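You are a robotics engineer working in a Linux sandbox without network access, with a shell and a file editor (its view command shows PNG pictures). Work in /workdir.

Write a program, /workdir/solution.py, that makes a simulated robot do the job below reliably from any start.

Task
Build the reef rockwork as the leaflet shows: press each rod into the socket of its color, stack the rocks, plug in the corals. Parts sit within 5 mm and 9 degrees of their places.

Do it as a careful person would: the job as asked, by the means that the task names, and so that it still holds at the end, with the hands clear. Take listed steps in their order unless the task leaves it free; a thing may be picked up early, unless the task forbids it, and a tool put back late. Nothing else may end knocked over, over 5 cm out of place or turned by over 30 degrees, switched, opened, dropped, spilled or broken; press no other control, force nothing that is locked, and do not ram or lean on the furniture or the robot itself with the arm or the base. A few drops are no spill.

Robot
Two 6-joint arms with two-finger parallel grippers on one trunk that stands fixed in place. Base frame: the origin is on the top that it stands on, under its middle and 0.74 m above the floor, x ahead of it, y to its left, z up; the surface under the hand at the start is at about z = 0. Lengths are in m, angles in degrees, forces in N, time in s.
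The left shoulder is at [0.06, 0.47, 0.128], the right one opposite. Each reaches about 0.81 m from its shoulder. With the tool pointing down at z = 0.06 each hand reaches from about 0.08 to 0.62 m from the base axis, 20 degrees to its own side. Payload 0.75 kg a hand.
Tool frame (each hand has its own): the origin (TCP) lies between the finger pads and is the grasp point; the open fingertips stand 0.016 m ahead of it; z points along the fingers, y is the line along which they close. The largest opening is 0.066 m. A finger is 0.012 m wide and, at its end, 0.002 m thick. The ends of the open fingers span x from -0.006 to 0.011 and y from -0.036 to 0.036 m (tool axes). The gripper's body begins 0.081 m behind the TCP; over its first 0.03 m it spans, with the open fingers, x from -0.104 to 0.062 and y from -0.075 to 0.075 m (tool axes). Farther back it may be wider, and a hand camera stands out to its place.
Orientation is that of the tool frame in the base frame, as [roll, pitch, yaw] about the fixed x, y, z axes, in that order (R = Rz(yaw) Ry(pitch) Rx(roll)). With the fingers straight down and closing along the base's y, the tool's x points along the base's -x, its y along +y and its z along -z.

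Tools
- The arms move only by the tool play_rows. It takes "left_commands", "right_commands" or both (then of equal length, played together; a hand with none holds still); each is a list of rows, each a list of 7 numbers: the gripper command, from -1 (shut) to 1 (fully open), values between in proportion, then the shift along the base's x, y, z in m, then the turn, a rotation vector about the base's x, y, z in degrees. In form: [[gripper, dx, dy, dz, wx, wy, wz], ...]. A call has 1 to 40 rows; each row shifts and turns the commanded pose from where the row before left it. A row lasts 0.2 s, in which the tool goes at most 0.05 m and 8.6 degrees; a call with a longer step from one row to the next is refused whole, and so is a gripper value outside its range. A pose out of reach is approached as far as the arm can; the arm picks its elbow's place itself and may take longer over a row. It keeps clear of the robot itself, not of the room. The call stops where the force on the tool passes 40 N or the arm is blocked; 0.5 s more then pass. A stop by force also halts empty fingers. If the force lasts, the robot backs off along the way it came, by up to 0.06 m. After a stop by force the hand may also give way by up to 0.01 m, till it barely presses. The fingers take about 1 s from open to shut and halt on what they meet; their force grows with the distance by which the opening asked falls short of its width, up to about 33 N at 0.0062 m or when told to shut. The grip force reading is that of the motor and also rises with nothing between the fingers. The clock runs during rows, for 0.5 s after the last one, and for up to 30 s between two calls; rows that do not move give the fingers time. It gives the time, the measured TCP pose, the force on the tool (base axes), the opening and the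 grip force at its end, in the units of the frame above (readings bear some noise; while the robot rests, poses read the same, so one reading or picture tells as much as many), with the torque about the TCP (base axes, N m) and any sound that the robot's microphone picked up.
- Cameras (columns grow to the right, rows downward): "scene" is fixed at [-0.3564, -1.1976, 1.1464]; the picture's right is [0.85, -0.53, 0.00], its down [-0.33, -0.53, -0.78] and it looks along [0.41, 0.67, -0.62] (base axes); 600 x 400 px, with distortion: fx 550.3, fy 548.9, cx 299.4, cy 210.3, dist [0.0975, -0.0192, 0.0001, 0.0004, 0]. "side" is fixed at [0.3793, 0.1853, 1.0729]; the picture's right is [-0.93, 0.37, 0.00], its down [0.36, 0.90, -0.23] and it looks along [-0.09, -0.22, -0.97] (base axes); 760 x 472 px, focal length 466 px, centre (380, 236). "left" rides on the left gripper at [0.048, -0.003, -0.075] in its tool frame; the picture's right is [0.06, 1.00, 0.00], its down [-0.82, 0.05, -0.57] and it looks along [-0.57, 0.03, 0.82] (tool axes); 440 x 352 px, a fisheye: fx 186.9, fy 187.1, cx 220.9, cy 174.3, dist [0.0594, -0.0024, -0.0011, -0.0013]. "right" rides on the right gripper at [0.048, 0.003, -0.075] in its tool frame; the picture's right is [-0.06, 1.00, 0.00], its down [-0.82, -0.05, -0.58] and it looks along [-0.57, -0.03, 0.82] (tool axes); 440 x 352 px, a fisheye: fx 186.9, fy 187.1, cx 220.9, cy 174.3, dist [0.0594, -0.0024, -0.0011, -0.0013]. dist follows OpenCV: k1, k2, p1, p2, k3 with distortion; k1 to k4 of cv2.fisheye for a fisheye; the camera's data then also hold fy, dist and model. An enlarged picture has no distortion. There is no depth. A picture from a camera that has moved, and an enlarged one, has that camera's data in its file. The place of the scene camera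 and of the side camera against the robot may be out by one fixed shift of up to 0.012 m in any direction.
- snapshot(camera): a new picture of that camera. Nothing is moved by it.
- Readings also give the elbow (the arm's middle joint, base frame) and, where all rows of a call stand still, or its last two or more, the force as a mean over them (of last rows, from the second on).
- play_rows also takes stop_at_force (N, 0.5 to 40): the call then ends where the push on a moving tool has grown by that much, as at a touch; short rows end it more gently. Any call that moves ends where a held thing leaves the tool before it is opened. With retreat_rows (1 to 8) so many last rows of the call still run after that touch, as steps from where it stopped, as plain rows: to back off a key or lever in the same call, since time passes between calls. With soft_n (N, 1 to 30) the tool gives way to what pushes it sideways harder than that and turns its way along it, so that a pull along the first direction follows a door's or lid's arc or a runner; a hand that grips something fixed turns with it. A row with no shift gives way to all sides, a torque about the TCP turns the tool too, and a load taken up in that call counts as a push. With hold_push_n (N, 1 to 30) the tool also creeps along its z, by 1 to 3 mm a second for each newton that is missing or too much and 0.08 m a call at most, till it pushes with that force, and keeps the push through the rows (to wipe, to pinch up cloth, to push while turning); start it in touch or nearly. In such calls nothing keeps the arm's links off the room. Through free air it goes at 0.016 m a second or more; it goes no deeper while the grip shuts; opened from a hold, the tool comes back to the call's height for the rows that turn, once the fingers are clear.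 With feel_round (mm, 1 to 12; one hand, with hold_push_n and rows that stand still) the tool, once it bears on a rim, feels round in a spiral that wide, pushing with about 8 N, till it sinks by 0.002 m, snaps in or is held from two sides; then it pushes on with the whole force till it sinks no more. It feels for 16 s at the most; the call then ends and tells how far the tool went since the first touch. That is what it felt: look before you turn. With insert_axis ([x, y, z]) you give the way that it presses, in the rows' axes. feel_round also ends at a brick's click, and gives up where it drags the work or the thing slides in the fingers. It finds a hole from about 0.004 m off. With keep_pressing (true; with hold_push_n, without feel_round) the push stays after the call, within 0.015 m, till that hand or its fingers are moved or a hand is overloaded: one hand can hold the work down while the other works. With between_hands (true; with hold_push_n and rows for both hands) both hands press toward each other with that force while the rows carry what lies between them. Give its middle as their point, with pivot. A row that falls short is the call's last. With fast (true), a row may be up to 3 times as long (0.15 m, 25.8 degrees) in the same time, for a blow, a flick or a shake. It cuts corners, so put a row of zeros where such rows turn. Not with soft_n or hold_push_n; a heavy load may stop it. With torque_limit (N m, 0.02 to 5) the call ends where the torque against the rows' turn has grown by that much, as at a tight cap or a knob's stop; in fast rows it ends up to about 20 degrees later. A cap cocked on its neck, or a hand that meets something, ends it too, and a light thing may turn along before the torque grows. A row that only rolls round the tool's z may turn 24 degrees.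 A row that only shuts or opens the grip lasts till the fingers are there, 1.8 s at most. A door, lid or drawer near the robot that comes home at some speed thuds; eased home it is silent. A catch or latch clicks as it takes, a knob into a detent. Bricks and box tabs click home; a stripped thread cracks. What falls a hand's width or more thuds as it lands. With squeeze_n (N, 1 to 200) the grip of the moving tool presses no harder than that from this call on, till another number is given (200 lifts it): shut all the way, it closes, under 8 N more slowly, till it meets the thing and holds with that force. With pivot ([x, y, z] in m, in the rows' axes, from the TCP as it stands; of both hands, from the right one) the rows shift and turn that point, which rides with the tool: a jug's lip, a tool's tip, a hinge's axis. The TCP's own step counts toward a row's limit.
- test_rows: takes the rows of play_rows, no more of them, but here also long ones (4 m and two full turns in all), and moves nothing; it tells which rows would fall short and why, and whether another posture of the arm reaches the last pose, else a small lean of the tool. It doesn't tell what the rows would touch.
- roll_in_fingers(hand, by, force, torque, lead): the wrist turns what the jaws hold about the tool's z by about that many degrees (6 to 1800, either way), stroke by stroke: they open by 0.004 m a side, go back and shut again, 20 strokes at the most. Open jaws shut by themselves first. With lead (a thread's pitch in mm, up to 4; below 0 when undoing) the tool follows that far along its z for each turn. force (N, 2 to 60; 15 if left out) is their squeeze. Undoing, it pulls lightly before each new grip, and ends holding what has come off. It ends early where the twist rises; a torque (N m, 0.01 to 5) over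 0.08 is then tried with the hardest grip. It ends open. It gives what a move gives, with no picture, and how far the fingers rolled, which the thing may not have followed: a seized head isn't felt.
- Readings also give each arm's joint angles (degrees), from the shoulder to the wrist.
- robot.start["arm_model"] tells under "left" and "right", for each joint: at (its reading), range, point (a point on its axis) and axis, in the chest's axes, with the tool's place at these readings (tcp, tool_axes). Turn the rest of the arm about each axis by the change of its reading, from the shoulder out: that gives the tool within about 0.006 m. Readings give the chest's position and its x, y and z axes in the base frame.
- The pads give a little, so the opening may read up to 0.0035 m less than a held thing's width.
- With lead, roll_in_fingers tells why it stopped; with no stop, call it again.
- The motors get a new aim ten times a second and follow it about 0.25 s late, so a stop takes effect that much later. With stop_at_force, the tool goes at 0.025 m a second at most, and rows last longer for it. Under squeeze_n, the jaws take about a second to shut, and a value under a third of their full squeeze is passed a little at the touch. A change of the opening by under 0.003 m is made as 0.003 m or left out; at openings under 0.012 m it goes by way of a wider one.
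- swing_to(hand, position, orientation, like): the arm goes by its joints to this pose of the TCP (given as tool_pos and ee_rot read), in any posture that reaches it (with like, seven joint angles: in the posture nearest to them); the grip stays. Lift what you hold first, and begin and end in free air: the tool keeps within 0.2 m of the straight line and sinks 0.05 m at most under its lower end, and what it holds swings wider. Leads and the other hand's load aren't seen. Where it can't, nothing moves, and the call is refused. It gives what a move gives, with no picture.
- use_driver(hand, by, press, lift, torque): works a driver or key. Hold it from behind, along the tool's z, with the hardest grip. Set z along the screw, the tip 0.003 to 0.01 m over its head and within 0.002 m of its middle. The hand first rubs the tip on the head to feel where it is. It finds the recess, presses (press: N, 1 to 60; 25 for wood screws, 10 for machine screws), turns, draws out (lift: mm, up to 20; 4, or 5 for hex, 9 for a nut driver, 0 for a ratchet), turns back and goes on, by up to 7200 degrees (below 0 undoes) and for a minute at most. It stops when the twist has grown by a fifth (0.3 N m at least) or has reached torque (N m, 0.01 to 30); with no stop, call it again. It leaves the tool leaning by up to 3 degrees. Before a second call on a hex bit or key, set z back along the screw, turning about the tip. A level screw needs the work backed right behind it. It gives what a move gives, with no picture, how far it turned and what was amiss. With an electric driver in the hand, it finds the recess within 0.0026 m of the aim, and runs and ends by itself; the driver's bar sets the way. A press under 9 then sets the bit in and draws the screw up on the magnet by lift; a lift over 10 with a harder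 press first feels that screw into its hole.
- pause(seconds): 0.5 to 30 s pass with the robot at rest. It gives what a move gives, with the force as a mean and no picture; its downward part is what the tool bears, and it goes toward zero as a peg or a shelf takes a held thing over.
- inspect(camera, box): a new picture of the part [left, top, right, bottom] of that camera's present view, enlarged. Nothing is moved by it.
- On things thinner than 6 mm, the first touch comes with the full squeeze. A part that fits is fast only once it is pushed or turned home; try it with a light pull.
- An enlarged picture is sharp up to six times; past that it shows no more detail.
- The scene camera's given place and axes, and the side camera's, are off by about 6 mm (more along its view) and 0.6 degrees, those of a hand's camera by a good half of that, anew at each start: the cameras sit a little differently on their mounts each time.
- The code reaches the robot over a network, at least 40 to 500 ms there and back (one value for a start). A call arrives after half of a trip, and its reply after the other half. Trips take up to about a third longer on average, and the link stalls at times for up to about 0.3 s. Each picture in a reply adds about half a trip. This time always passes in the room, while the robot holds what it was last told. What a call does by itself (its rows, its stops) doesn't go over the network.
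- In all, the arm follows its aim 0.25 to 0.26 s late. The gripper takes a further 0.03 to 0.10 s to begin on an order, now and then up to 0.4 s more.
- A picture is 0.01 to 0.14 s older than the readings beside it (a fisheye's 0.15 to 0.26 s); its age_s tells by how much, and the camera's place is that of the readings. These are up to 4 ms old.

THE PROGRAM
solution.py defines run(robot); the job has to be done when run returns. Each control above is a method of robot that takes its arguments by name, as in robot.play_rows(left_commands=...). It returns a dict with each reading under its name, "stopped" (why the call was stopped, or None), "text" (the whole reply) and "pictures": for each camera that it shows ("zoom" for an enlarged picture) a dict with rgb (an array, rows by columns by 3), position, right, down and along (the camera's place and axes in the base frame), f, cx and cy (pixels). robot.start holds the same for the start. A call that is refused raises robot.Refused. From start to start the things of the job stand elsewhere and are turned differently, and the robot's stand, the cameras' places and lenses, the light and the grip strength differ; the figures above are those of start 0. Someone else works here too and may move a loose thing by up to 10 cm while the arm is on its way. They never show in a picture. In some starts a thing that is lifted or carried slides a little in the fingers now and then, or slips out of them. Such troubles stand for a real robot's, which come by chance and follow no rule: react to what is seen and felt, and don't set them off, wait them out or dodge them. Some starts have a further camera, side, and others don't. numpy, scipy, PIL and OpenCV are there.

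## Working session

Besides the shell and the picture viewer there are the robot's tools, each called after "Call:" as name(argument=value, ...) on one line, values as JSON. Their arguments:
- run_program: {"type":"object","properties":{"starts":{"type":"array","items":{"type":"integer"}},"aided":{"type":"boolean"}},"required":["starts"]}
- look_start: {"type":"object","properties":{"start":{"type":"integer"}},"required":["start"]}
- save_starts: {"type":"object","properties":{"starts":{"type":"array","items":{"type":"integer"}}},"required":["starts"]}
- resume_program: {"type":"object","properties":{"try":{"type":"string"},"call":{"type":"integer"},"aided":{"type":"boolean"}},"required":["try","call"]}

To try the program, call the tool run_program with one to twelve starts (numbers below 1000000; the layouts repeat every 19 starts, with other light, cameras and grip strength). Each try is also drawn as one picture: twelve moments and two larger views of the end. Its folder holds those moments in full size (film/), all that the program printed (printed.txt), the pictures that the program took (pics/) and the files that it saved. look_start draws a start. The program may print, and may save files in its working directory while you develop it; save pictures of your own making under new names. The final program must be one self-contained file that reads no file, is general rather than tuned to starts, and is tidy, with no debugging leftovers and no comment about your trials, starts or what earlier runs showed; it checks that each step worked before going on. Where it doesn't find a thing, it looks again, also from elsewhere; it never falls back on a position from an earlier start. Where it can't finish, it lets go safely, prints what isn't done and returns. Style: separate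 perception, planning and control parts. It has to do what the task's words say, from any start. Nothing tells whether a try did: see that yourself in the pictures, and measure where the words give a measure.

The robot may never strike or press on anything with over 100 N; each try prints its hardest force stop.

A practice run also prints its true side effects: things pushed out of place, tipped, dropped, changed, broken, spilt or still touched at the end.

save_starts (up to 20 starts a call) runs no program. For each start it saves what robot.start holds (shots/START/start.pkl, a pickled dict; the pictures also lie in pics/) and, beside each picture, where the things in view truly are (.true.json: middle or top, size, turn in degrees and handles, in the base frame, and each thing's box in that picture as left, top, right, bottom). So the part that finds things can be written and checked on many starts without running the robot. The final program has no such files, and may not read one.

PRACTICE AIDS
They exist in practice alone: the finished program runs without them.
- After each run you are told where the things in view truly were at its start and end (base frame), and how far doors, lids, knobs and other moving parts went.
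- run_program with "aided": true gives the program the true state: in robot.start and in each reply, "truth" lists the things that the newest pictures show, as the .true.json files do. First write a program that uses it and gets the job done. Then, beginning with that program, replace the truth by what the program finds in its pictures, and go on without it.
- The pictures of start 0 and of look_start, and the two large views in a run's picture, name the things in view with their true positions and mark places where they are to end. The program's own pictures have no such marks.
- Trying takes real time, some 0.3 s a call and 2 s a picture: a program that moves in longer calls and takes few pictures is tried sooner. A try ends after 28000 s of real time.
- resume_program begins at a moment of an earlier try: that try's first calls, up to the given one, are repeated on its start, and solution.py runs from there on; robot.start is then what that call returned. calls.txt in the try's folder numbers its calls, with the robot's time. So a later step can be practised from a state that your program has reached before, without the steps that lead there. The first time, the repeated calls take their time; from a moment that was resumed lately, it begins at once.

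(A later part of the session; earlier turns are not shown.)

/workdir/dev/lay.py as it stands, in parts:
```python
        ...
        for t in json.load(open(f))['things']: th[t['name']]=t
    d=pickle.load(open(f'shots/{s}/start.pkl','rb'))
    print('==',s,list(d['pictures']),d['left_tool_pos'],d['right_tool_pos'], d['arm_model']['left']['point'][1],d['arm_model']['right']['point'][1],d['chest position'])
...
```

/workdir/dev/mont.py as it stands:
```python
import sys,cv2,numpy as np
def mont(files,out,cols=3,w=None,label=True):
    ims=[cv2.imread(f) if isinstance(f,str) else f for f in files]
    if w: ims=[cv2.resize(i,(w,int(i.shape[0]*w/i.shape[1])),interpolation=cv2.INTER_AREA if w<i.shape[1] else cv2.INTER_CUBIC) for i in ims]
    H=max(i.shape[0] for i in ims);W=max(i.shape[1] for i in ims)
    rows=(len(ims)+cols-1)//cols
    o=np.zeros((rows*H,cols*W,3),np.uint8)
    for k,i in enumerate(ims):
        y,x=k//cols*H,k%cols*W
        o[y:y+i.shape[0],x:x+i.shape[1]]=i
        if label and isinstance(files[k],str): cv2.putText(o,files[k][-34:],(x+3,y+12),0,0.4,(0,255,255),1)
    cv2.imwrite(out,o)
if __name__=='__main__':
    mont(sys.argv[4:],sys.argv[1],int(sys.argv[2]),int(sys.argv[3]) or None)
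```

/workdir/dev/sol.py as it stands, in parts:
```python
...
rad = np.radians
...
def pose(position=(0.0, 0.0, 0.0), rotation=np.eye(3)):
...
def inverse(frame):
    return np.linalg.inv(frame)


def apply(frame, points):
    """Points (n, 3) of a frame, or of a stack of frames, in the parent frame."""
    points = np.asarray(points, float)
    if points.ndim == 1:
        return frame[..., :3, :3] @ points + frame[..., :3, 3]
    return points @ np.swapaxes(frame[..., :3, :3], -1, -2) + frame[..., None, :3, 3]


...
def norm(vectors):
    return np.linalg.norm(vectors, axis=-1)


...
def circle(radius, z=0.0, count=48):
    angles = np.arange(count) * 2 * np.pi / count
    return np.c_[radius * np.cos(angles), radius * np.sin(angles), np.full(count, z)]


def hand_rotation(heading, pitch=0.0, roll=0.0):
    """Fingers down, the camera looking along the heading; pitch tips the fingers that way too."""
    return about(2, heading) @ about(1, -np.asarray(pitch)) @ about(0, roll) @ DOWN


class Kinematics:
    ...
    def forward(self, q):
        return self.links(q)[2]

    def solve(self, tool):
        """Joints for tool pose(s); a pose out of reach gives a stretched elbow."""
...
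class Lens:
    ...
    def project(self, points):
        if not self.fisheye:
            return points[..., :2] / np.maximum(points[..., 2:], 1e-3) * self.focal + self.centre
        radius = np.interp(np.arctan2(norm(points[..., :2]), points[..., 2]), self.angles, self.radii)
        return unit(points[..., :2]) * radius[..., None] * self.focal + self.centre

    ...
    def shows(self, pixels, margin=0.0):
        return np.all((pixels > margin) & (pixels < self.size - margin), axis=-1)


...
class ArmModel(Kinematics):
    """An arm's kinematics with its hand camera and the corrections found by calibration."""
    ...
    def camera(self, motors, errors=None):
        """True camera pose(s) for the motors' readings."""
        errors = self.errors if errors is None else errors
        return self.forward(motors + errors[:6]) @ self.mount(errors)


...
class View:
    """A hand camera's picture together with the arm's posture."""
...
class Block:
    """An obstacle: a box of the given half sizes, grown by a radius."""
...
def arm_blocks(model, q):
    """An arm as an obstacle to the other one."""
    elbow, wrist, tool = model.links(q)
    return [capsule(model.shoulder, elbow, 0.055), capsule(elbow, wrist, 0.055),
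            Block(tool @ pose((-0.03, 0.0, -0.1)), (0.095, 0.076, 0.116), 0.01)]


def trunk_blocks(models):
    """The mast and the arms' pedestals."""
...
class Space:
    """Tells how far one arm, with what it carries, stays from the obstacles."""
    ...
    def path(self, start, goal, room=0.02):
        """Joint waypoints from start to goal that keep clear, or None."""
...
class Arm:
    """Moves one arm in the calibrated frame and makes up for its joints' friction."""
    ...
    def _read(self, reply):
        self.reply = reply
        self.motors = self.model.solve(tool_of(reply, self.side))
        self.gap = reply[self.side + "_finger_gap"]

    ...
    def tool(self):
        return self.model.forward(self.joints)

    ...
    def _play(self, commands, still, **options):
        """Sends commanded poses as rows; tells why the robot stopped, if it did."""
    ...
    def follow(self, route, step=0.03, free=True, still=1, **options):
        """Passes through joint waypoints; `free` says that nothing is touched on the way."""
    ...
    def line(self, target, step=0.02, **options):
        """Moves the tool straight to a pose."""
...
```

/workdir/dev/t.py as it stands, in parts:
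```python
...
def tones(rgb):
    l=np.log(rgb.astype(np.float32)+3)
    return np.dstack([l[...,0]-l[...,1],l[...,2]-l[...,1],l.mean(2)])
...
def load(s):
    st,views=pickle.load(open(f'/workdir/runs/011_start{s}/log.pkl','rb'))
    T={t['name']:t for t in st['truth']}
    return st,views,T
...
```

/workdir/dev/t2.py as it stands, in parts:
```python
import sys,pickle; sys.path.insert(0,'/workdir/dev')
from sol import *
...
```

```bash
cd /workdir; cat > solution.py <<'E'
import sys,pickle,time; sys.path.insert(0,'/workdir/dev')
from sol import *
def run(robot):
    st=robot.start; rng=np.random.default_rng(0); log=[]
    arms=[Arm(robot,s) for s in ('left','right')]
    def space(a):
        o=arms[1-arms.index(a)]
        return Space(a.model,trunk_blocks([b.model for b in arms])+arm_blocks(o.model,o.joints)+[Block(pose((.3,0,0)),(1,1,.115)),Block(pose((.75,0,0)),(.3,1,.2))])
    def polar(a,hd,r,z,pitch=0): 
        hd=rad(hd)*a.model.outward
        return a.model.solve(pose(a.model.shoulder*(1,1,0)+(r*np.cos(hd),r*np.sin(hd),z),hand_rotation(hd,rad(pitch))))
    def go(a,q):
        r=space(a).path(a.joints,q)
        if r is None: print('no path'); return False
        a.follow(r[1:]); return True
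    for a in arms: go(a,polar(a,10,.26,.3,-12))
    a=arms[0]; m=a.model
    for args in ((-65,.5,.16,15),(-65,.33,.16,10)):
        go(a,polar(a,*args)); q=m.solve(a.command); q0=q.copy(); sg=np.ones(6); L=[]
        for i in range(90):
            if i%9==0: sg=np.where(abs(q-q0)>rad(.7),-np.sign(q-q0),rng.choice([-1,1],6))
            q=q+sg*rad(rng.choice([.03,.06,.1,.2,.4],6))*(1,1,1,.5,.5,1)
            a._play([m.forward(q)],0); m1=a.motors.copy(); m2=m1
            if i%3==0: a._read(robot.pause(seconds=1)); m2=a.motors.copy()
            L.append(np.r_[q,m1,m2])
        log.append(np.array(L))
    pickle.dump(log,open('log.pkl','wb'))
E
```

```text
(no output)
```

Call:
run_program(starts=[19], aided=true)

```text
start 19: the program ran to its end; ended at 265 s after 244 calls; force stops 0; side effects: none; picture: runs/012_start19/film.png
truly, at the start (base frame, m): rock base plate middle [0.242, -0.013, 0.009], turned 70.0 degrees; white rock middle [0.56, -0.303, 0.021], turned 79.0 degrees; beige rock middle [0.15, -0.32, 0.021], turned -23.0 degrees; purple rock middle [0.444, -0.369, 0.025], turned -147.0 degrees; pink rock middle [0.074, 0.281, 0.016], turned 34.0 degrees; grey rock middle [0.416, 0.276, 0.018], turned 1.0 degrees; long arch rock middle [0.427, 0.103, 0.015], turned -96.0 degrees; teal staghorn coral middle [0.428, -0.235, 0.028], turned 28.0 degrees; orange polyp coral middle [0.407, -0.14, 0.019], turned -71.0 degrees; green brain coral middle [0.241, -0.299, 0.013], turned -75.0 degrees; orange rod middle [0.267, 0.337, 0.06], turned -95.0 degrees; yellow rod middle [0.262, 0.282, 0.044], turned -95.0 degrees; green rod middle [0.272, 0.391, 0.051], turned -95.0 degrees; frag holder middle [0.311, -0.286, 0.014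], turned -93.0 degrees; leaflet middle [0.582, 0.063, 0.133], turned -88.0 degrees; rod holder middle [0.267, 0.337, 0.014], turned -95.0 degrees
truly, at the end (base frame, m): rock base plate middle [0.242, -0.013, 0.009], turned 70.0 degrees; white rock middle [0.56, -0.303, 0.021], turned 79.0 degrees; beige rock middle [0.15, -0.32, 0.021], turned -23.0 degrees; purple rock middle [0.444, -0.369, 0.025], turned -147.0 degrees; pink rock middle [0.074, 0.281, 0.016], turned 34.0 degrees; grey rock middle [0.416, 0.276, 0.018], turned 1.0 degrees; long arch rock middle [0.427, 0.103, 0.015], turned -96.0 degrees; teal staghorn coral middle [0.428, -0.235, 0.028], turned 28.0 degrees; orange polyp coral middle [0.407, -0.14, 0.019], turned -71.0 degrees; green brain coral middle [0.241, -0.299, 0.013], turned -75.0 degrees; orange rod middle [0.267, 0.337, 0.06], turned -95.0 degrees; yellow rod middle [0.262, 0.282, 0.044], turned -95.0 degrees; green rod middle [0.272, 0.391, 0.051], turned -95.0 degrees; rod holder middle [0.267, 0.337, 0.014], turned -95.0 degrees; frag holder middle [0.311, -0.286, 0.014], turned -93.0 degrees; leaflet middle [0.582, 0.063, 0.133], turned -88.0 degrees
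```

```bash
cd /workdir; cat > dev/plot.py <<'E'
import cv2,numpy as np
COL=[(255,0,0),(0,0,255),(0,150,0),(200,0,200),(0,150,200),(0,0,0)]
def plot(series,w=800,h=220,title='',scatter=False):
    im=np.full((h,w,3),255,np.uint8)
    series=[(np.arange(len(s)),np.asarray(s)) if not isinstance(s,tuple) else s for s in series]
    xs=np.concatenate([s[0] for s in series]); ys=np.concatenate([s[1] for s in series])
    x0,x1,y0,y1=xs.min(),xs.max(),ys.min(),ys.max()
    f=lambda x,y:np.c_[45+(x-x0)/(x1-x0+1e-12)*(w-55),h-12-(y-y0)/(y1-y0+1e-12)*(h-30)].astype(np.int32)
    for y in np.linspace(y0,y1,5):
        p=f(np.array([x0]),np.array([y]))[0]; cv2.line(im,(45,int(p[1])),(w,int(p[1])),(220,220,220)); cv2.putText(im,'%.3g'%y,(0,int(p[1])+4),0,.38,(0,0,0))
    for c,(x,y) in zip(COL*3,series):
        p=f(np.asarray(x),np.asarray(y))
        if not scatter: cv2.polylines(im,[p],False,c,1,cv2.LINE_AA)
        for q in p: cv2.circle(im,tuple(int(v) for v in q),2,c,-1)
    cv2.putText(im,title+'  x %.3g..%.3g'%(x0,x1),(60,12),0,.45,(0,0,0)); return im
def grid(ims,cols,path):
    ims=list(ims)
    while len(ims)%cols: ims.append(ims[0]*0)
    cv2.imwrite(path,np.vstack([np.hstack(ims[i:i+cols]) for i in range(0,len(ims),cols)])[...,::-1])
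E
python3 - <<'E'
import sys,pickle; sys.path.insert(0,'dev')
from plot import *
log=pickle.load(open('runs/012_start19/log.pkl','rb')); ims=[]
for j in range(6):
    for L in log:
        L=np.degrees(L); o=L[0,j]
        ims.append(plot([L[:,j]-o,L[:,6+j]-o,L[:,12+j]-o],title=f'j{j}',h=200))
grid(ims,2,'dev/m.png')
E
```

```text
(no output)
```

View /workdir/dev/m.png

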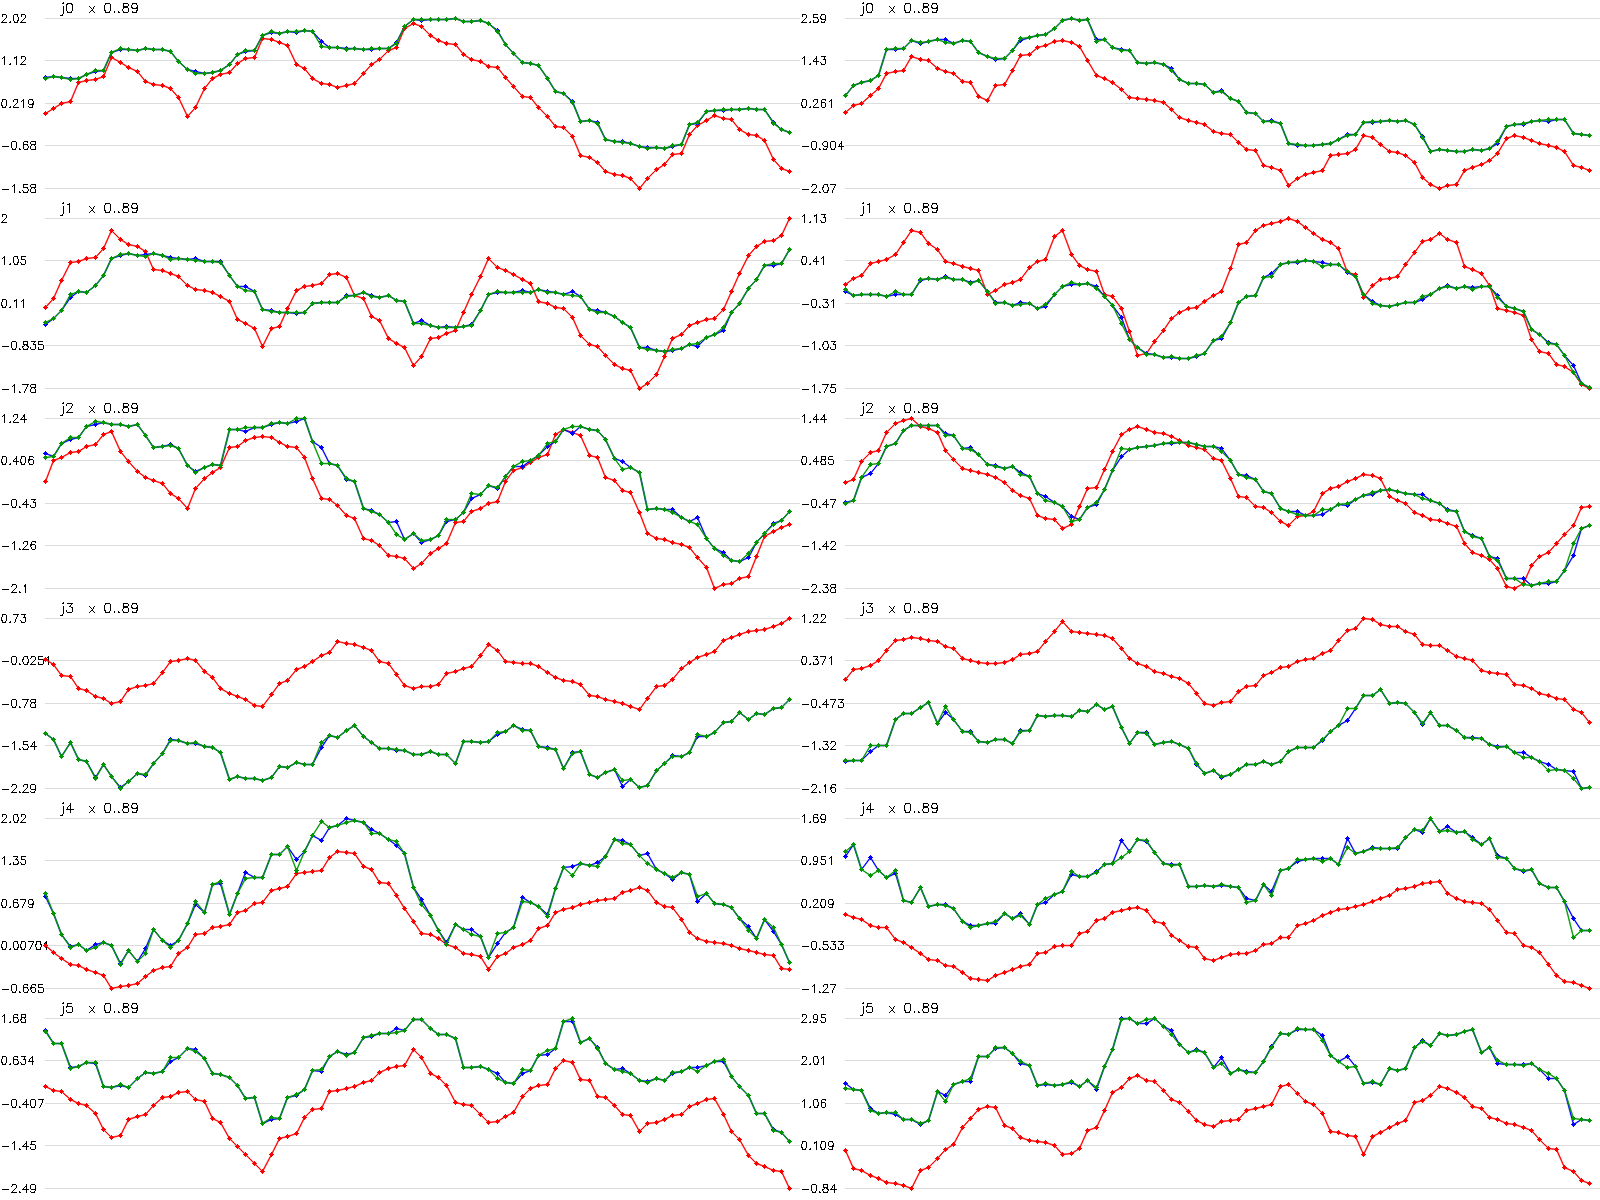

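```bash
cd /workdir; python3 - <<'E'
s=open('solution.py').read()
i=s.index('    a=arms[0]; m=a.model')
s=s[:i]+'''    a=arms[0]; m=a.model
    for args in ((-65,.5,.16,15),):
        go(a,polar(a,*args)); q=m.solve(a.command); q0=q.copy(); sg=np.ones(6); L=[]
        for i in range(45):
            if i%15==0: sg=-sg
            q=q+sg*rad(.1)*(1,1,-1,1,1,1)
            a._play([m.forward(q)],1); m1=a.motors.copy(); j=rad(np.delete(a.reply['left_joint angles'],2))
            time.sleep(.3)
            p=robot.inspect(camera='left',box=[200,50,240,90])['pictures']['zoom']; v=View(p,m,0)
            L.append(np.r_[q,m1,j,v.motors])
        print({k:v for k,v in p.items() if k!='rgb'}, a.reply['text'])
        log.append(np.array(L))
    pickle.dump(log,open('log.pkl','wb'))
'''
open('solution.py','w').write(s)
E
```

```text
(no output)
```

Call:
run_program(starts=[19], aided=true)

```text
start 19: the program ran to its end; ended at 83 s after 93 calls; force stops 0; side effects: none; picture: runs/013_start19/film.png
truly, at the start (base frame, m): rock base plate middle [0.242, -0.013, 0.009], turned 70.0 degrees; white rock middle [0.56, -0.303, 0.021], turned 79.0 degrees; beige rock middle [0.15, -0.32, 0.021], turned -23.0 degrees; purple rock middle [0.444, -0.369, 0.025], turned -147.0 degrees; pink rock middle [0.074, 0.281, 0.016], turned 34.0 degrees; grey rock middle [0.416, 0.276, 0.018], turned 1.0 degrees; long arch rock middle [0.427, 0.103, 0.015], turned -96.0 degrees; teal staghorn coral middle [0.428, -0.235, 0.028], turned 28.0 degrees; orange polyp coral middle [0.407, -0.14, 0.019], turned -71.0 degrees; green brain coral middle [0.241, -0.299, 0.013], turned -75.0 degrees; orange rod middle [0.267, 0.337, 0.06], turned -95.0 degrees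; yellow rod middle [0.262, 0.282, 0.044], turned -95.0 degrees; green rod middle [0.272, 0.391, 0.051], turned -95.0 degrees; frag holder middle [0.311, -0.286, 0.014], turned -93.0 degrees; leaflet middle [0.582, 0.063, 0.133], turned -88.0 degrees; rod holder middle [0.267, 0.337, 0.014], turned -95.0 degrees
truly, at the end (base frame, m): rock base plate middle [0.242, -0.013, 0.009], turned 70.0 degrees; white rock middle [0.56, -0.303, 0.021], turned 79.0 degrees; beige rock middle [0.15, -0.32, 0.021], turned -23.0 degrees; purple rock middle [0.444, -0.369, 0.025], turned -147.0 degrees; pink rock middle [0.074, 0.281, 0.016], turned 34.0 degrees; grey rock middle [0.416, 0.276, 0.018], turned 1.0 degrees; long arch rock middle [0.427, 0.103, 0.015], turned -96.0 degrees; teal staghorn coral middle [0.428, -0.235, 0.028], turned 28.0 degrees; orange polyp coral middle [0.407, -0.14, 0.019], turned -71.0 degrees; green brain coral middle [0.241, -0.299, 0.013], turned -75.0 degrees; orange rod middle [0.267, 0.337, 0.06], turned -95.0 degrees; yellow rod middle [0.262, 0.282, 0.044], turned -95.0 degrees; green rod middle [0.272, 0.391, 0.051], turned -95.0 degrees; frag holder middle [0.311, -0.286, 0.014], turned -93.0 degrees; leaflet middle [0.582, 0.063, 0.133], turned -88.0 degrees; rod holder middle [0.267, 0.337, 0.014], turned -95.0 degrees
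{'position': array([0.2239, 0.0698, 0.2133]), 'right': array([ 0.8845,  0.4637, -0.0514]), 'down': array([ 0.3323, -0.5491,  0.7669]), 'along': array([ 0.3273, -0.6954, -0.6397]), 'f': 1554.2, 'cx': 228.5, 'cy': 1181.7, 'age_s': 0.237} time_s: 82.3
left_tool_pos: [0.2518, 0.0105, 0.1521]
left_ee_rot: [-177.9, 15.2, 114.9]
left_ft_force: [2.0, -4.3, 0.0]
left_wrist_torque: [0.03, -0.04, -0.05]
left_finger_gap: 0.0661
left_gripper_force: 0.0
left_joint angles: [66.6, 18.1, 0.0, 81.5, 1.9, 65.2, 0.6]
left_elbow: [0.119, 0.3329, 0.395]
right_tool_pos: [0.3138, -0.515, 0.3044]
right_ee_rot: [179.1, -11.8, 170.0]
right_ft_force: [0.3, 0.7, -0.4]
right_wrist_torque: [-0.03, -0.01, -0.01]
right_finger_gap: 0.0661
right_gripper_force: 0.0
right_joint angles: [-10.6, -10.0, 0.0, 87.3, 0.9, 114.6, -0.3]
right_elbow: [0.0659, -0.4711, 0.434]
left joints allow a turn about the tool's z of: [170.0, -170.0]
chest position: [-0.0, -0.0002, 0.1279]
chest axes: [[1.0, 0.0, 0.0], [0.0, 1.0, 0.0], [0.0, 0.0, 1.0]]
```

```bash
cd /workdir; python3 - <<'E'
import sys,pickle; sys.path.insert(0,'dev')
from plot import *
L=np.degrees(pickle.load(open('runs/013_start19/log.pkl','rb'))[0]); ims=[]
for j in range(6):
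    c=lambda x:x-x.mean()
    J=c(L[:,12+j]); J*=np.sign(J@c(L[:,18+j]))
    ims.append(plot([c(L[:,j]),c(L[:,6+j]),J,c(L[:,18+j])],title=f'j{j} red cmd, blue tool-IK, green joints, magenta camera-IK',h=300))
grid(ims,2,'dev/m.png')
E
```

```text
(no output)
```

View /workdir/dev/m.png

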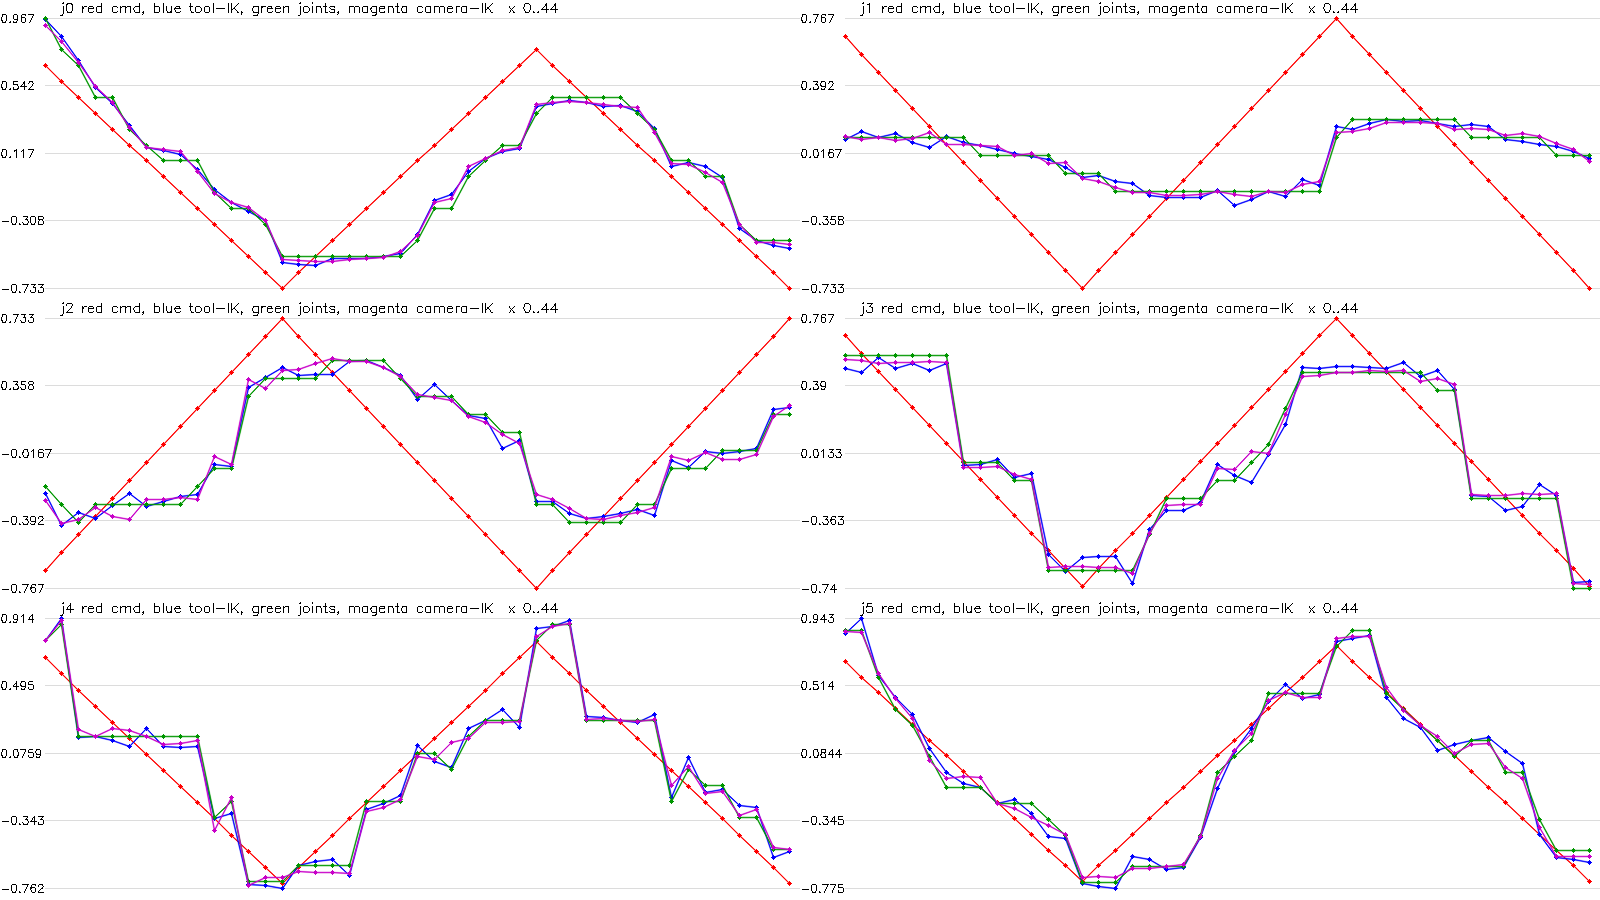

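```bash
cd /workdir; python3 - <<'E'
s=open('solution.py').read()
i=s.index('    a=arms[0]; m=a.model')
s=s[:i]+'''    a=arms[0]; m=a.model; R={}
    def err(q): 
        d=(a.tool[:3,3]-m.forward(q)[:3,3])*1e3; return np.r_[norm(d[:2]),d[2],np.degrees(a.motors-q)]
    for n in range(7):
      for mode in ('uni1','uni3','dither'):
        q=polar(a,rng.uniform(-75,-40),rng.uniform(.3,.55),rng.uniform(.15,.18),rng.uniform(0,30))+rng.uniform(-.2,.2,6)*(0,0,0,1,0,3)
        a.follow([q]); E=[err(q)]; f=a.friction; c=q+a.sag
        s=np.array([1,1,1,1,1,1.])
        if mode!='dither': c=c+s*f
        for k in range(4):
            if mode=='uni1': rows=[c-s*(2*f+rad(.7))]*2+[c]
            if mode=='uni3': rows=[c-s*(2*f+rad(1.))*w for w in (1,1,.67,.33,0)]
            if mode=='dither': rows=[c+(-1)**i*(f+rad(.2))*w for i,w in enumerate(np.linspace(2,.3,12))]+[c]
            a._play(m.forward(np.array(rows)),1); E.append(err(q)); c=c+(q-a.motors)*(1 if k==0 else .7)
        a._play([m.forward(m.solve(a.command)+(0,rad(.7),0,0,0,0))],1); E.append(err(q+(0,a.motors[1]-q[1],0,0,0,0)))
        R.setdefault(mode,[]).append(E)
    np.set_printoptions(suppress=True,linewidth=150)
    for k,v in R.items():
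        v=np.array(v); print(k); print(v[:,:,0].T.round(1)); print('z',v[:,2:5,1].std().round(2),'joint sd',v[:,2:5,2:].reshape(-1,6).std(0).round(2))
'''
open('solution.py','w').write(s)
E
```

```text
(no output)
```

Call:
run_program(starts=[19], aided=true)

```text
start 19: the program ran to its end; ended at 265 s after 128 calls; force stops 0; side effects: none; picture: runs/014_start19/film.png
truly, at the start (base frame, m): rock base plate middle [0.242, -0.013, 0.009], turned 70.0 degrees; white rock middle [0.56, -0.303, 0.021], turned 79.0 degrees; beige rock middle [0.15, -0.32, 0.021], turned -23.0 degrees; purple rock middle [0.444, -0.369, 0.025], turned -147.0 degrees; pink rock middle [0.074, 0.281, 0.016], turned 34.0 degrees; grey rock middle [0.416, 0.276, 0.018], turned 1.0 degrees; long arch rock middle [0.427, 0.103, 0.015], turned -96.0 degrees; teal staghorn coral middle [0.428, -0.235, 0.028], turned 28.0 degrees; orange polyp coral middle [0.407, -0.14, 0.019], turned -71.0 degrees; green brain coral middle [0.241, -0.299, 0.013], turned -75.0 degrees; orange rod middle [0.267, 0.337, 0.06], turned -95.0 degrees; yellow rod middle [0.262, 0.282, 0.044], turned -95.0 degrees; green rod middle [0.272, 0.391, 0.051], turned -95.0 degrees; frag holder middle [0.311, -0.286, 0.014], turned -93.0 degrees; leaflet middle [0.582, 0.063, 0.133], turned -88.0 degrees; rod holder middle [0.267, 0.337, 0.014], turned -95.0 degrees
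truly, at the end (base frame, m): rock base plate middle [0.242, -0.013, 0.009], turned 70.0 degrees; white rock middle [0.56, -0.303, 0.021], turned 79.0 degrees; beige rock middle [0.15, -0.32, 0.021], turned -23.0 degrees; purple rock middle [0.444, -0.369, 0.025], turned -147.0 degrees; pink rock middle [0.074, 0.281, 0.016], turned 34.0 degrees; grey rock middle [0.416, 0.276, 0.018], turned 1.0 degrees; long arch rock middle [0.427, 0.103, 0.015], turned -96.0 degrees; teal staghorn coral middle [0.428, -0.235, 0.028], turned 28.0 degrees; orange polyp coral middle [0.407, -0.14, 0.019], turned -71.0 degrees; green brain coral middle [0.241, -0.299, 0.013], turned -75.0 degrees; orange rod middle [0.267, 0.337, 0.06], turned -95.0 degrees; yellow rod middle [0.262, 0.282, 0.044], turned -95.0 degrees; green rod middle [0.272, 0.391, 0.051], turned -95.0 degrees; rod holder middle [0.267, 0.337, 0.014], turned -95.0 degrees; frag holder middle [0.311, -0.286, 0.014], turned -93.0 degrees; leaflet middle [0.582, 0.063, 0.133], turned -88.0 degrees
uni1
[[5.2 2.7 1.8 1.4 1.1 2.  2. ]
 [2.2 0.7 0.  0.2 0.8 0.8 1.9]
 [1.5 1.3 0.4 1.3 0.8 0.4 0.7]
 [0.4 0.5 0.8 0.8 0.5 1.8 0.3]
 [1.6 1.6 0.8 0.6 1.  0.3 0.6]
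 [1.3 1.2 0.5 0.6 1.1 0.8 1.2]]
z 0.83 joint sd [0.13 0.14 0.15 0.14 0.2  0.22]
uni3
[[1.  2.5 0.6 0.2 0.8 1.5 0.2]
 [0.3 0.7 0.4 0.4 2.  1.5 1.7]
 [0.4 0.2 0.2 0.8 0.6 0.3 0.4]
 [0.8 0.2 0.6 1.3 0.4 0.8 0.2]
 [0.8 0.6 0.2 1.  1.1 0.7 0.5]
 [0.6 1.2 1.1 1.1 0.9 2.2 0.5]]
z 0.53 joint sd [0.15 0.11 0.17 0.3  0.19 0.34]
dither
[[1.6 1.9 0.4 3.6 2.1 2.2 2.9]
 [0.9 0.5 1.1 0.4 1.4 2.4 0.1]
 [0.2 1.2 0.8 1.2 1.7 1.9 1.6]
 [0.3 0.9 1.9 1.8 0.5 0.4 1.1]
 [0.6 0.8 0.5 1.  1.5 0.3 1.5]
 [0.5 0.8 1.3 0.8 1.6 0.7 0.5]]
z 0.63 joint sd [0.13 0.08 0.1  0.12 0.19 0.19]
```

```bash
cd /workdir
cat > dev/t3.py <<'E'
import sys,pickle; sys.path.insert(0,'/workdir/dev')
from sol import *
from t import tones,table_tone
from plot import grid
ims=[]
for s in (19,271,334):
    st,views,P,o2=pickle.load(open(f'/workdir/dev/cal{s}.pkl','rb'))
    X,Y=np.meshgrid(np.arange(.9,-.25,-.0025),np.arange(.9,-.9,-.0025),indexing='ij'); G=np.dstack([X,Y,0*X+.0])
    best=np.full(X.shape,1e9); out=np.zeros(X.shape+(3,),np.uint8)
    for tag,v in views:
        if tag!='survey': continue
        cam=v.model.camera(v.motors); px=v.lens.project(apply(inverse(cam),G.reshape(-1,3))).reshape(X.shape+(2,)).astype(np.float32)
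        ok=v.lens.shows(px,2)&(norm(px-v.lens.centre)<205)&((px[...,1]<130)|((abs(px[...,0]-218)<45)&(px[...,1]<320)))
        d=np.where(ok,norm(G[...,:2]-cam[:2,3]),1e9); im=cv2.remap(v.rgb,px[...,0]-.5,px[...,1]-.5,cv2.INTER_LINEAR)
        out[d<best]=im[d<best]; best=np.minimum(best,d)
    for t in st['truth']:
        x,y=t['centre'][:2]; cv2.circle(out,(int((.9-y)/.0025),int((.9-x)/.0025)),2,(255,0,0),-1)
    ims.append(out)
grid(ims,2,'/workdir/dev/m.png')
E
python3 dev/t3.py
```

```text
(no output)
```

View /workdir/dev/m.png

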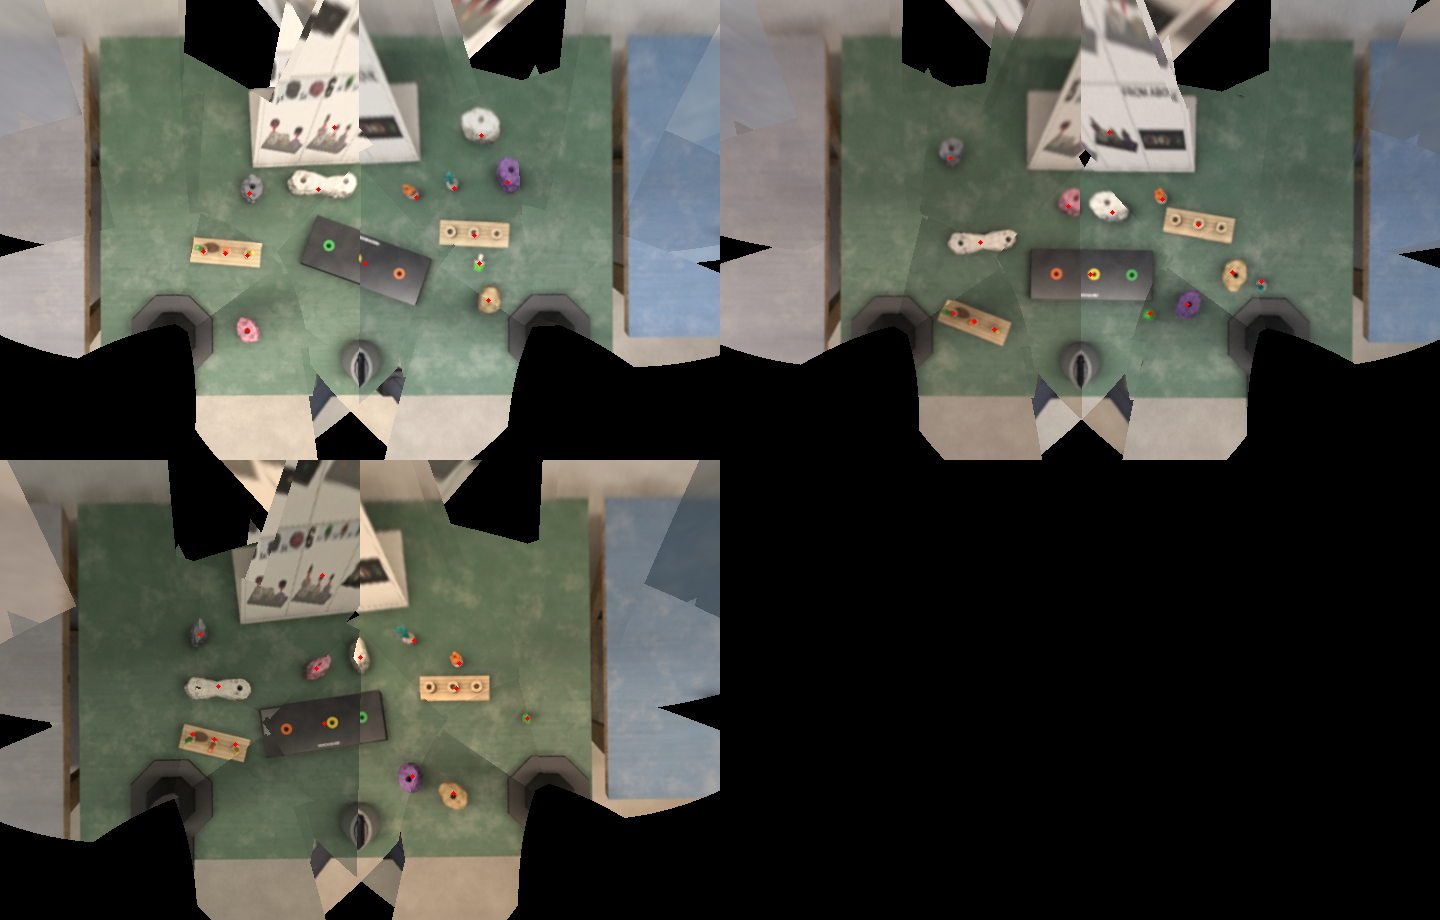

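```bash
cd /workdir; ls runs/006_start10/pics | tr '\n' ' '; python3 dev/mont.py dev/m.png 6 300 $(ls runs/006_start10/pics/*zoom.png | head -36)
```

```text
000_left.json 000_left.png 000_right.json 000_right.png 000_scene.json 000_scene.png 000_side.json 000_side.png 003_left.json 003_left.png 004_zoom.json 004_zoom.png 008_left.json 008_left.png 009_zoom.json 009_zoom.png 016_left.json 016_left.png 017_zoom.json 017_zoom.png 023_left.json 023_left.png 024_zoom.json 024_zoom.png 031_left.json 031_left.png 032_zoom.json 032_zoom.png 038_left.json 038_left.png 039_zoom.json 039_zoom.png 046_left.json 046_left.png 047_zoom.json 047_zoom.png 052_left.json 052_left.png 053_zoom.json 053_zoom.png 061_right.json 061_right.png 062_zoom.json 062_zoom.png 066_right.json 066_right.png 067_zoom.json 067_zoom.png 073_right.json 073_right.png 074_zoom.json 074_zoom.png 081_right.json 081_right.png 082_zoom.json 082_zoom.png 088_right.json 088_right.png 089_zoom.json 089_zoom.png 096_right.json 096_right.png 097_zoom.json 097_zoom.png 103_right.json 103_right.png 104_zoom.json 104_zoom.png 
```

View /workdir/dev/m.png

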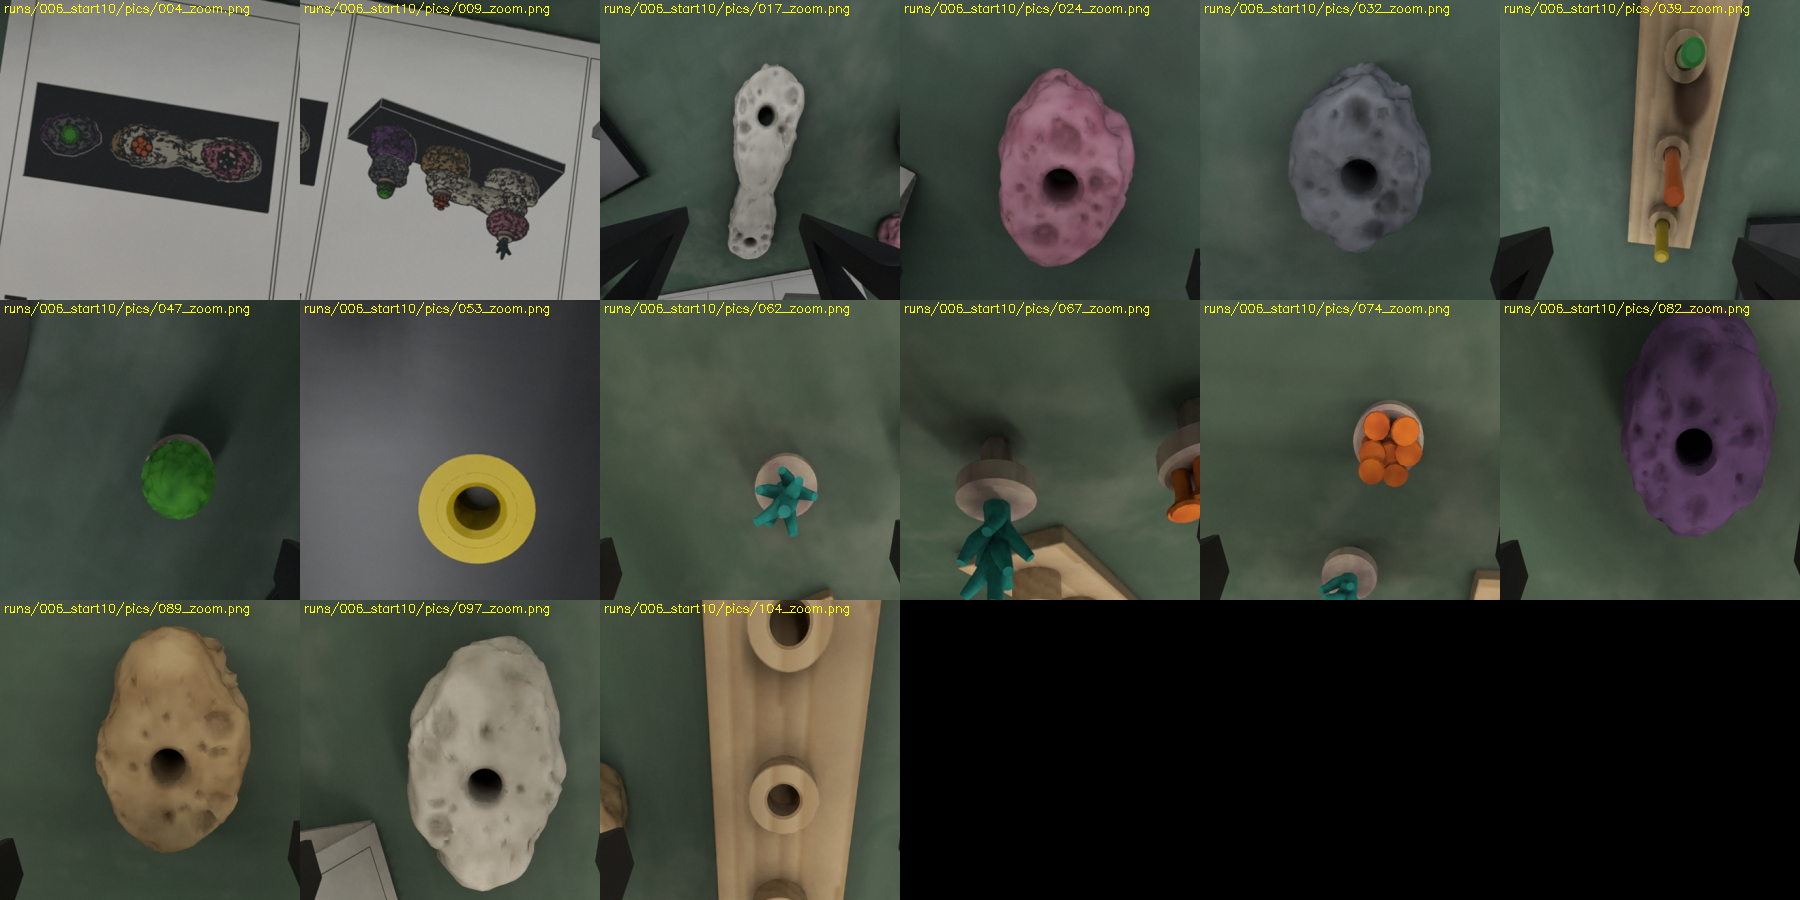

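```bash
cd /workdir; cat > dev/t4.py <<'E'
import sys,pickle,glob,json; sys.path.insert(0,'/workdir/dev')
from sol import *
from t import tones
np.set_printoptions(suppress=True,linewidth=170,precision=2)
from collections import defaultdict
D=defaultdict(list)
print(open(glob.glob('/workdir/shots/0/pics/*left*.true.json')[0]).read()[:500])
for f in glob.glob('/workdir/shots/*/start.pkl'):
    st=pickle.load(open(f,'rb'))
    for side in ('left','right'):
        m=ArmModel(st,side); v=View(st['pictures'][side],m,.066); to=tones(v.rgb)
        tr=json.load(open(glob.glob(f.replace('start.pkl',f'pics/*{side}.true.json'))[0]))
        tr=tr['things'] if isinstance(tr,dict) else tr
        reg=to[25:130,90:350].reshape(-1,3)
        # mode of the green region
        sel=reg[(reg[:,0]<-.02)&(reg[:,0]>-.5)&(reg[:,1]<.1)&(reg[:,2]>3.3)]
        if len(sel)<5000: continue
        tt=np.median(sel,0); D['table raw'].append(tt); to=to-tt+(-.196,-.124,0)
        for t in tr:
            l,u,r,b=[int(x) for x in t['box']]
            if not(b<135 or (l>175 and r<262 and b<300)) or u<3 or l<40 or r>400 or t['name'] in('leaflet',): continue
            p=to[u:b+1,l:r+1].reshape(-1,3); d=norm((p-(-.196,-.124,0))*(1,1,.15))
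            if 'coral' in t['name'] or (' rod' in t['name']): d=norm(p[:,:2]-(.1,-.3)) if 'rod' in t['name'] else norm(p[:,:2]-(-.05,-.1)); p=p[d>np.percentile(d,85)]
            else: p=p[d>np.percentile(d,55)]
            if len(p)>4: D[t['name']].append(np.median(p,0))
for k,v in sorted(D.items()):
    v=np.array(v); print(f'{k:22s}',len(v),np.median(v,0),np.percentile(v,10,axis=0),np.percentile(v,90,axis=0))
E
python3 dev/t4.py
```

```text
{"time_s": 0.0, "things": [{"name": "rock base plate", "centre": [0.242, -0.013, 0.009], "size": [0.31, 0.12, 0.018], "yaw": 70.0, "tilt": 0, "foot_top_z": [0.0, 0.018], "box": [13, -49, 266, 127]}, {"name": "white rock", "centre": [0.56, -0.303, 0.021], "size": [0.089, 0.058, 0.042], "yaw": 79.0, "tilt": 0, "foot_top_z": [0.0, 0.042], "box": [68, 202, 77, 213]}, {"name": "beige rock", "centre": [0.15, -0.32, 0.021], "size": [0.076, 0.056, 0.042], "yaw": -23.0, "tilt": 0, "foot_top_z": [0.0, 0.0Traceback (most recent call last):
  File "/workdir/dev/t4.py", line 20, in <module>
    l,u,r,b=[int(x) for x in t['box']]
                             ~^^^^^^^
KeyError: 'box'
```

```bash
cd /workdir; sed -i "s/        for t in tr:/        for t in [t for t in tr if 'box' in t]:/; /^print(open/d" dev/t4.py; python3 dev/t4.py
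```

```text
beige rock             10 [ 0.11 -0.27  0.31] [ 0.08 -0.28  0.06] [ 0.12 -0.26  0.35]
frag holder            17 [ 0.11 -0.2   0.49] [ 0.1  -0.21  0.42] [ 0.12 -0.19  0.5 ]
green brain coral      21 [-0.7  -0.97 -0.19] [-0.75 -1.   -0.33] [-0.66 -0.92 -0.09]
green rod              17 [-0.65 -0.72 -0.45] [-0.73 -0.79 -0.52] [-0.54 -0.6  -0.23]
grey rock              8 [-0.04  0.05  0.17] [-0.04  0.03 -0.11] [-0.03  0.06  0.19]
long arch rock         21 [-0.   -0.03  0.72] [-0.02 -0.05  0.67] [ 0.   -0.01  0.77]
orange polyp coral     21 [ 0.61 -0.75 -0.07] [ 0.51 -0.81 -0.17] [ 0.66 -0.6   0.02]
orange rod             12 [ 0.65 -0.71 -0.35] [ 0.55 -1.   -0.45] [ 0.73 -0.52 -0.14]
pink rock              23 [0.33 0.13 0.31] [0.27 0.12 0.27] [0.35 0.14 0.4 ]
purple rock            8 [0.25 0.43 0.08] [ 0.22  0.4  -0.03] [0.27 0.45 0.23]
rock base plate        7 [-0.02  0.02  0.18] [-0.02  0.02 -0.01] [-0.01  0.03  0.21]
rod holder             10 [ 0.11 -0.21  0.41] [ 0.09 -0.22  0.38] [ 0.13 -0.2   0.45]
table raw              77 [-0.14 -0.19  4.66] [-0.18 -0.26  4.5 ] [-0.09 -0.13  4.83]
teal staghorn coral    20 [-0.9  -0.03 -0.34] [-1.01 -0.05 -0.52] [-0.73 -0.01 -0.14]
white rock             9 [-0.01 -0.03  0.6 ] [-0.1  -0.05  0.55] [-0.01  0.02  0.7 ]
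yellow rod             14 [ 0.12 -1.12 -0.11] [ 0.11 -1.53 -0.24] [ 0.14 -0.84  0.09]
```

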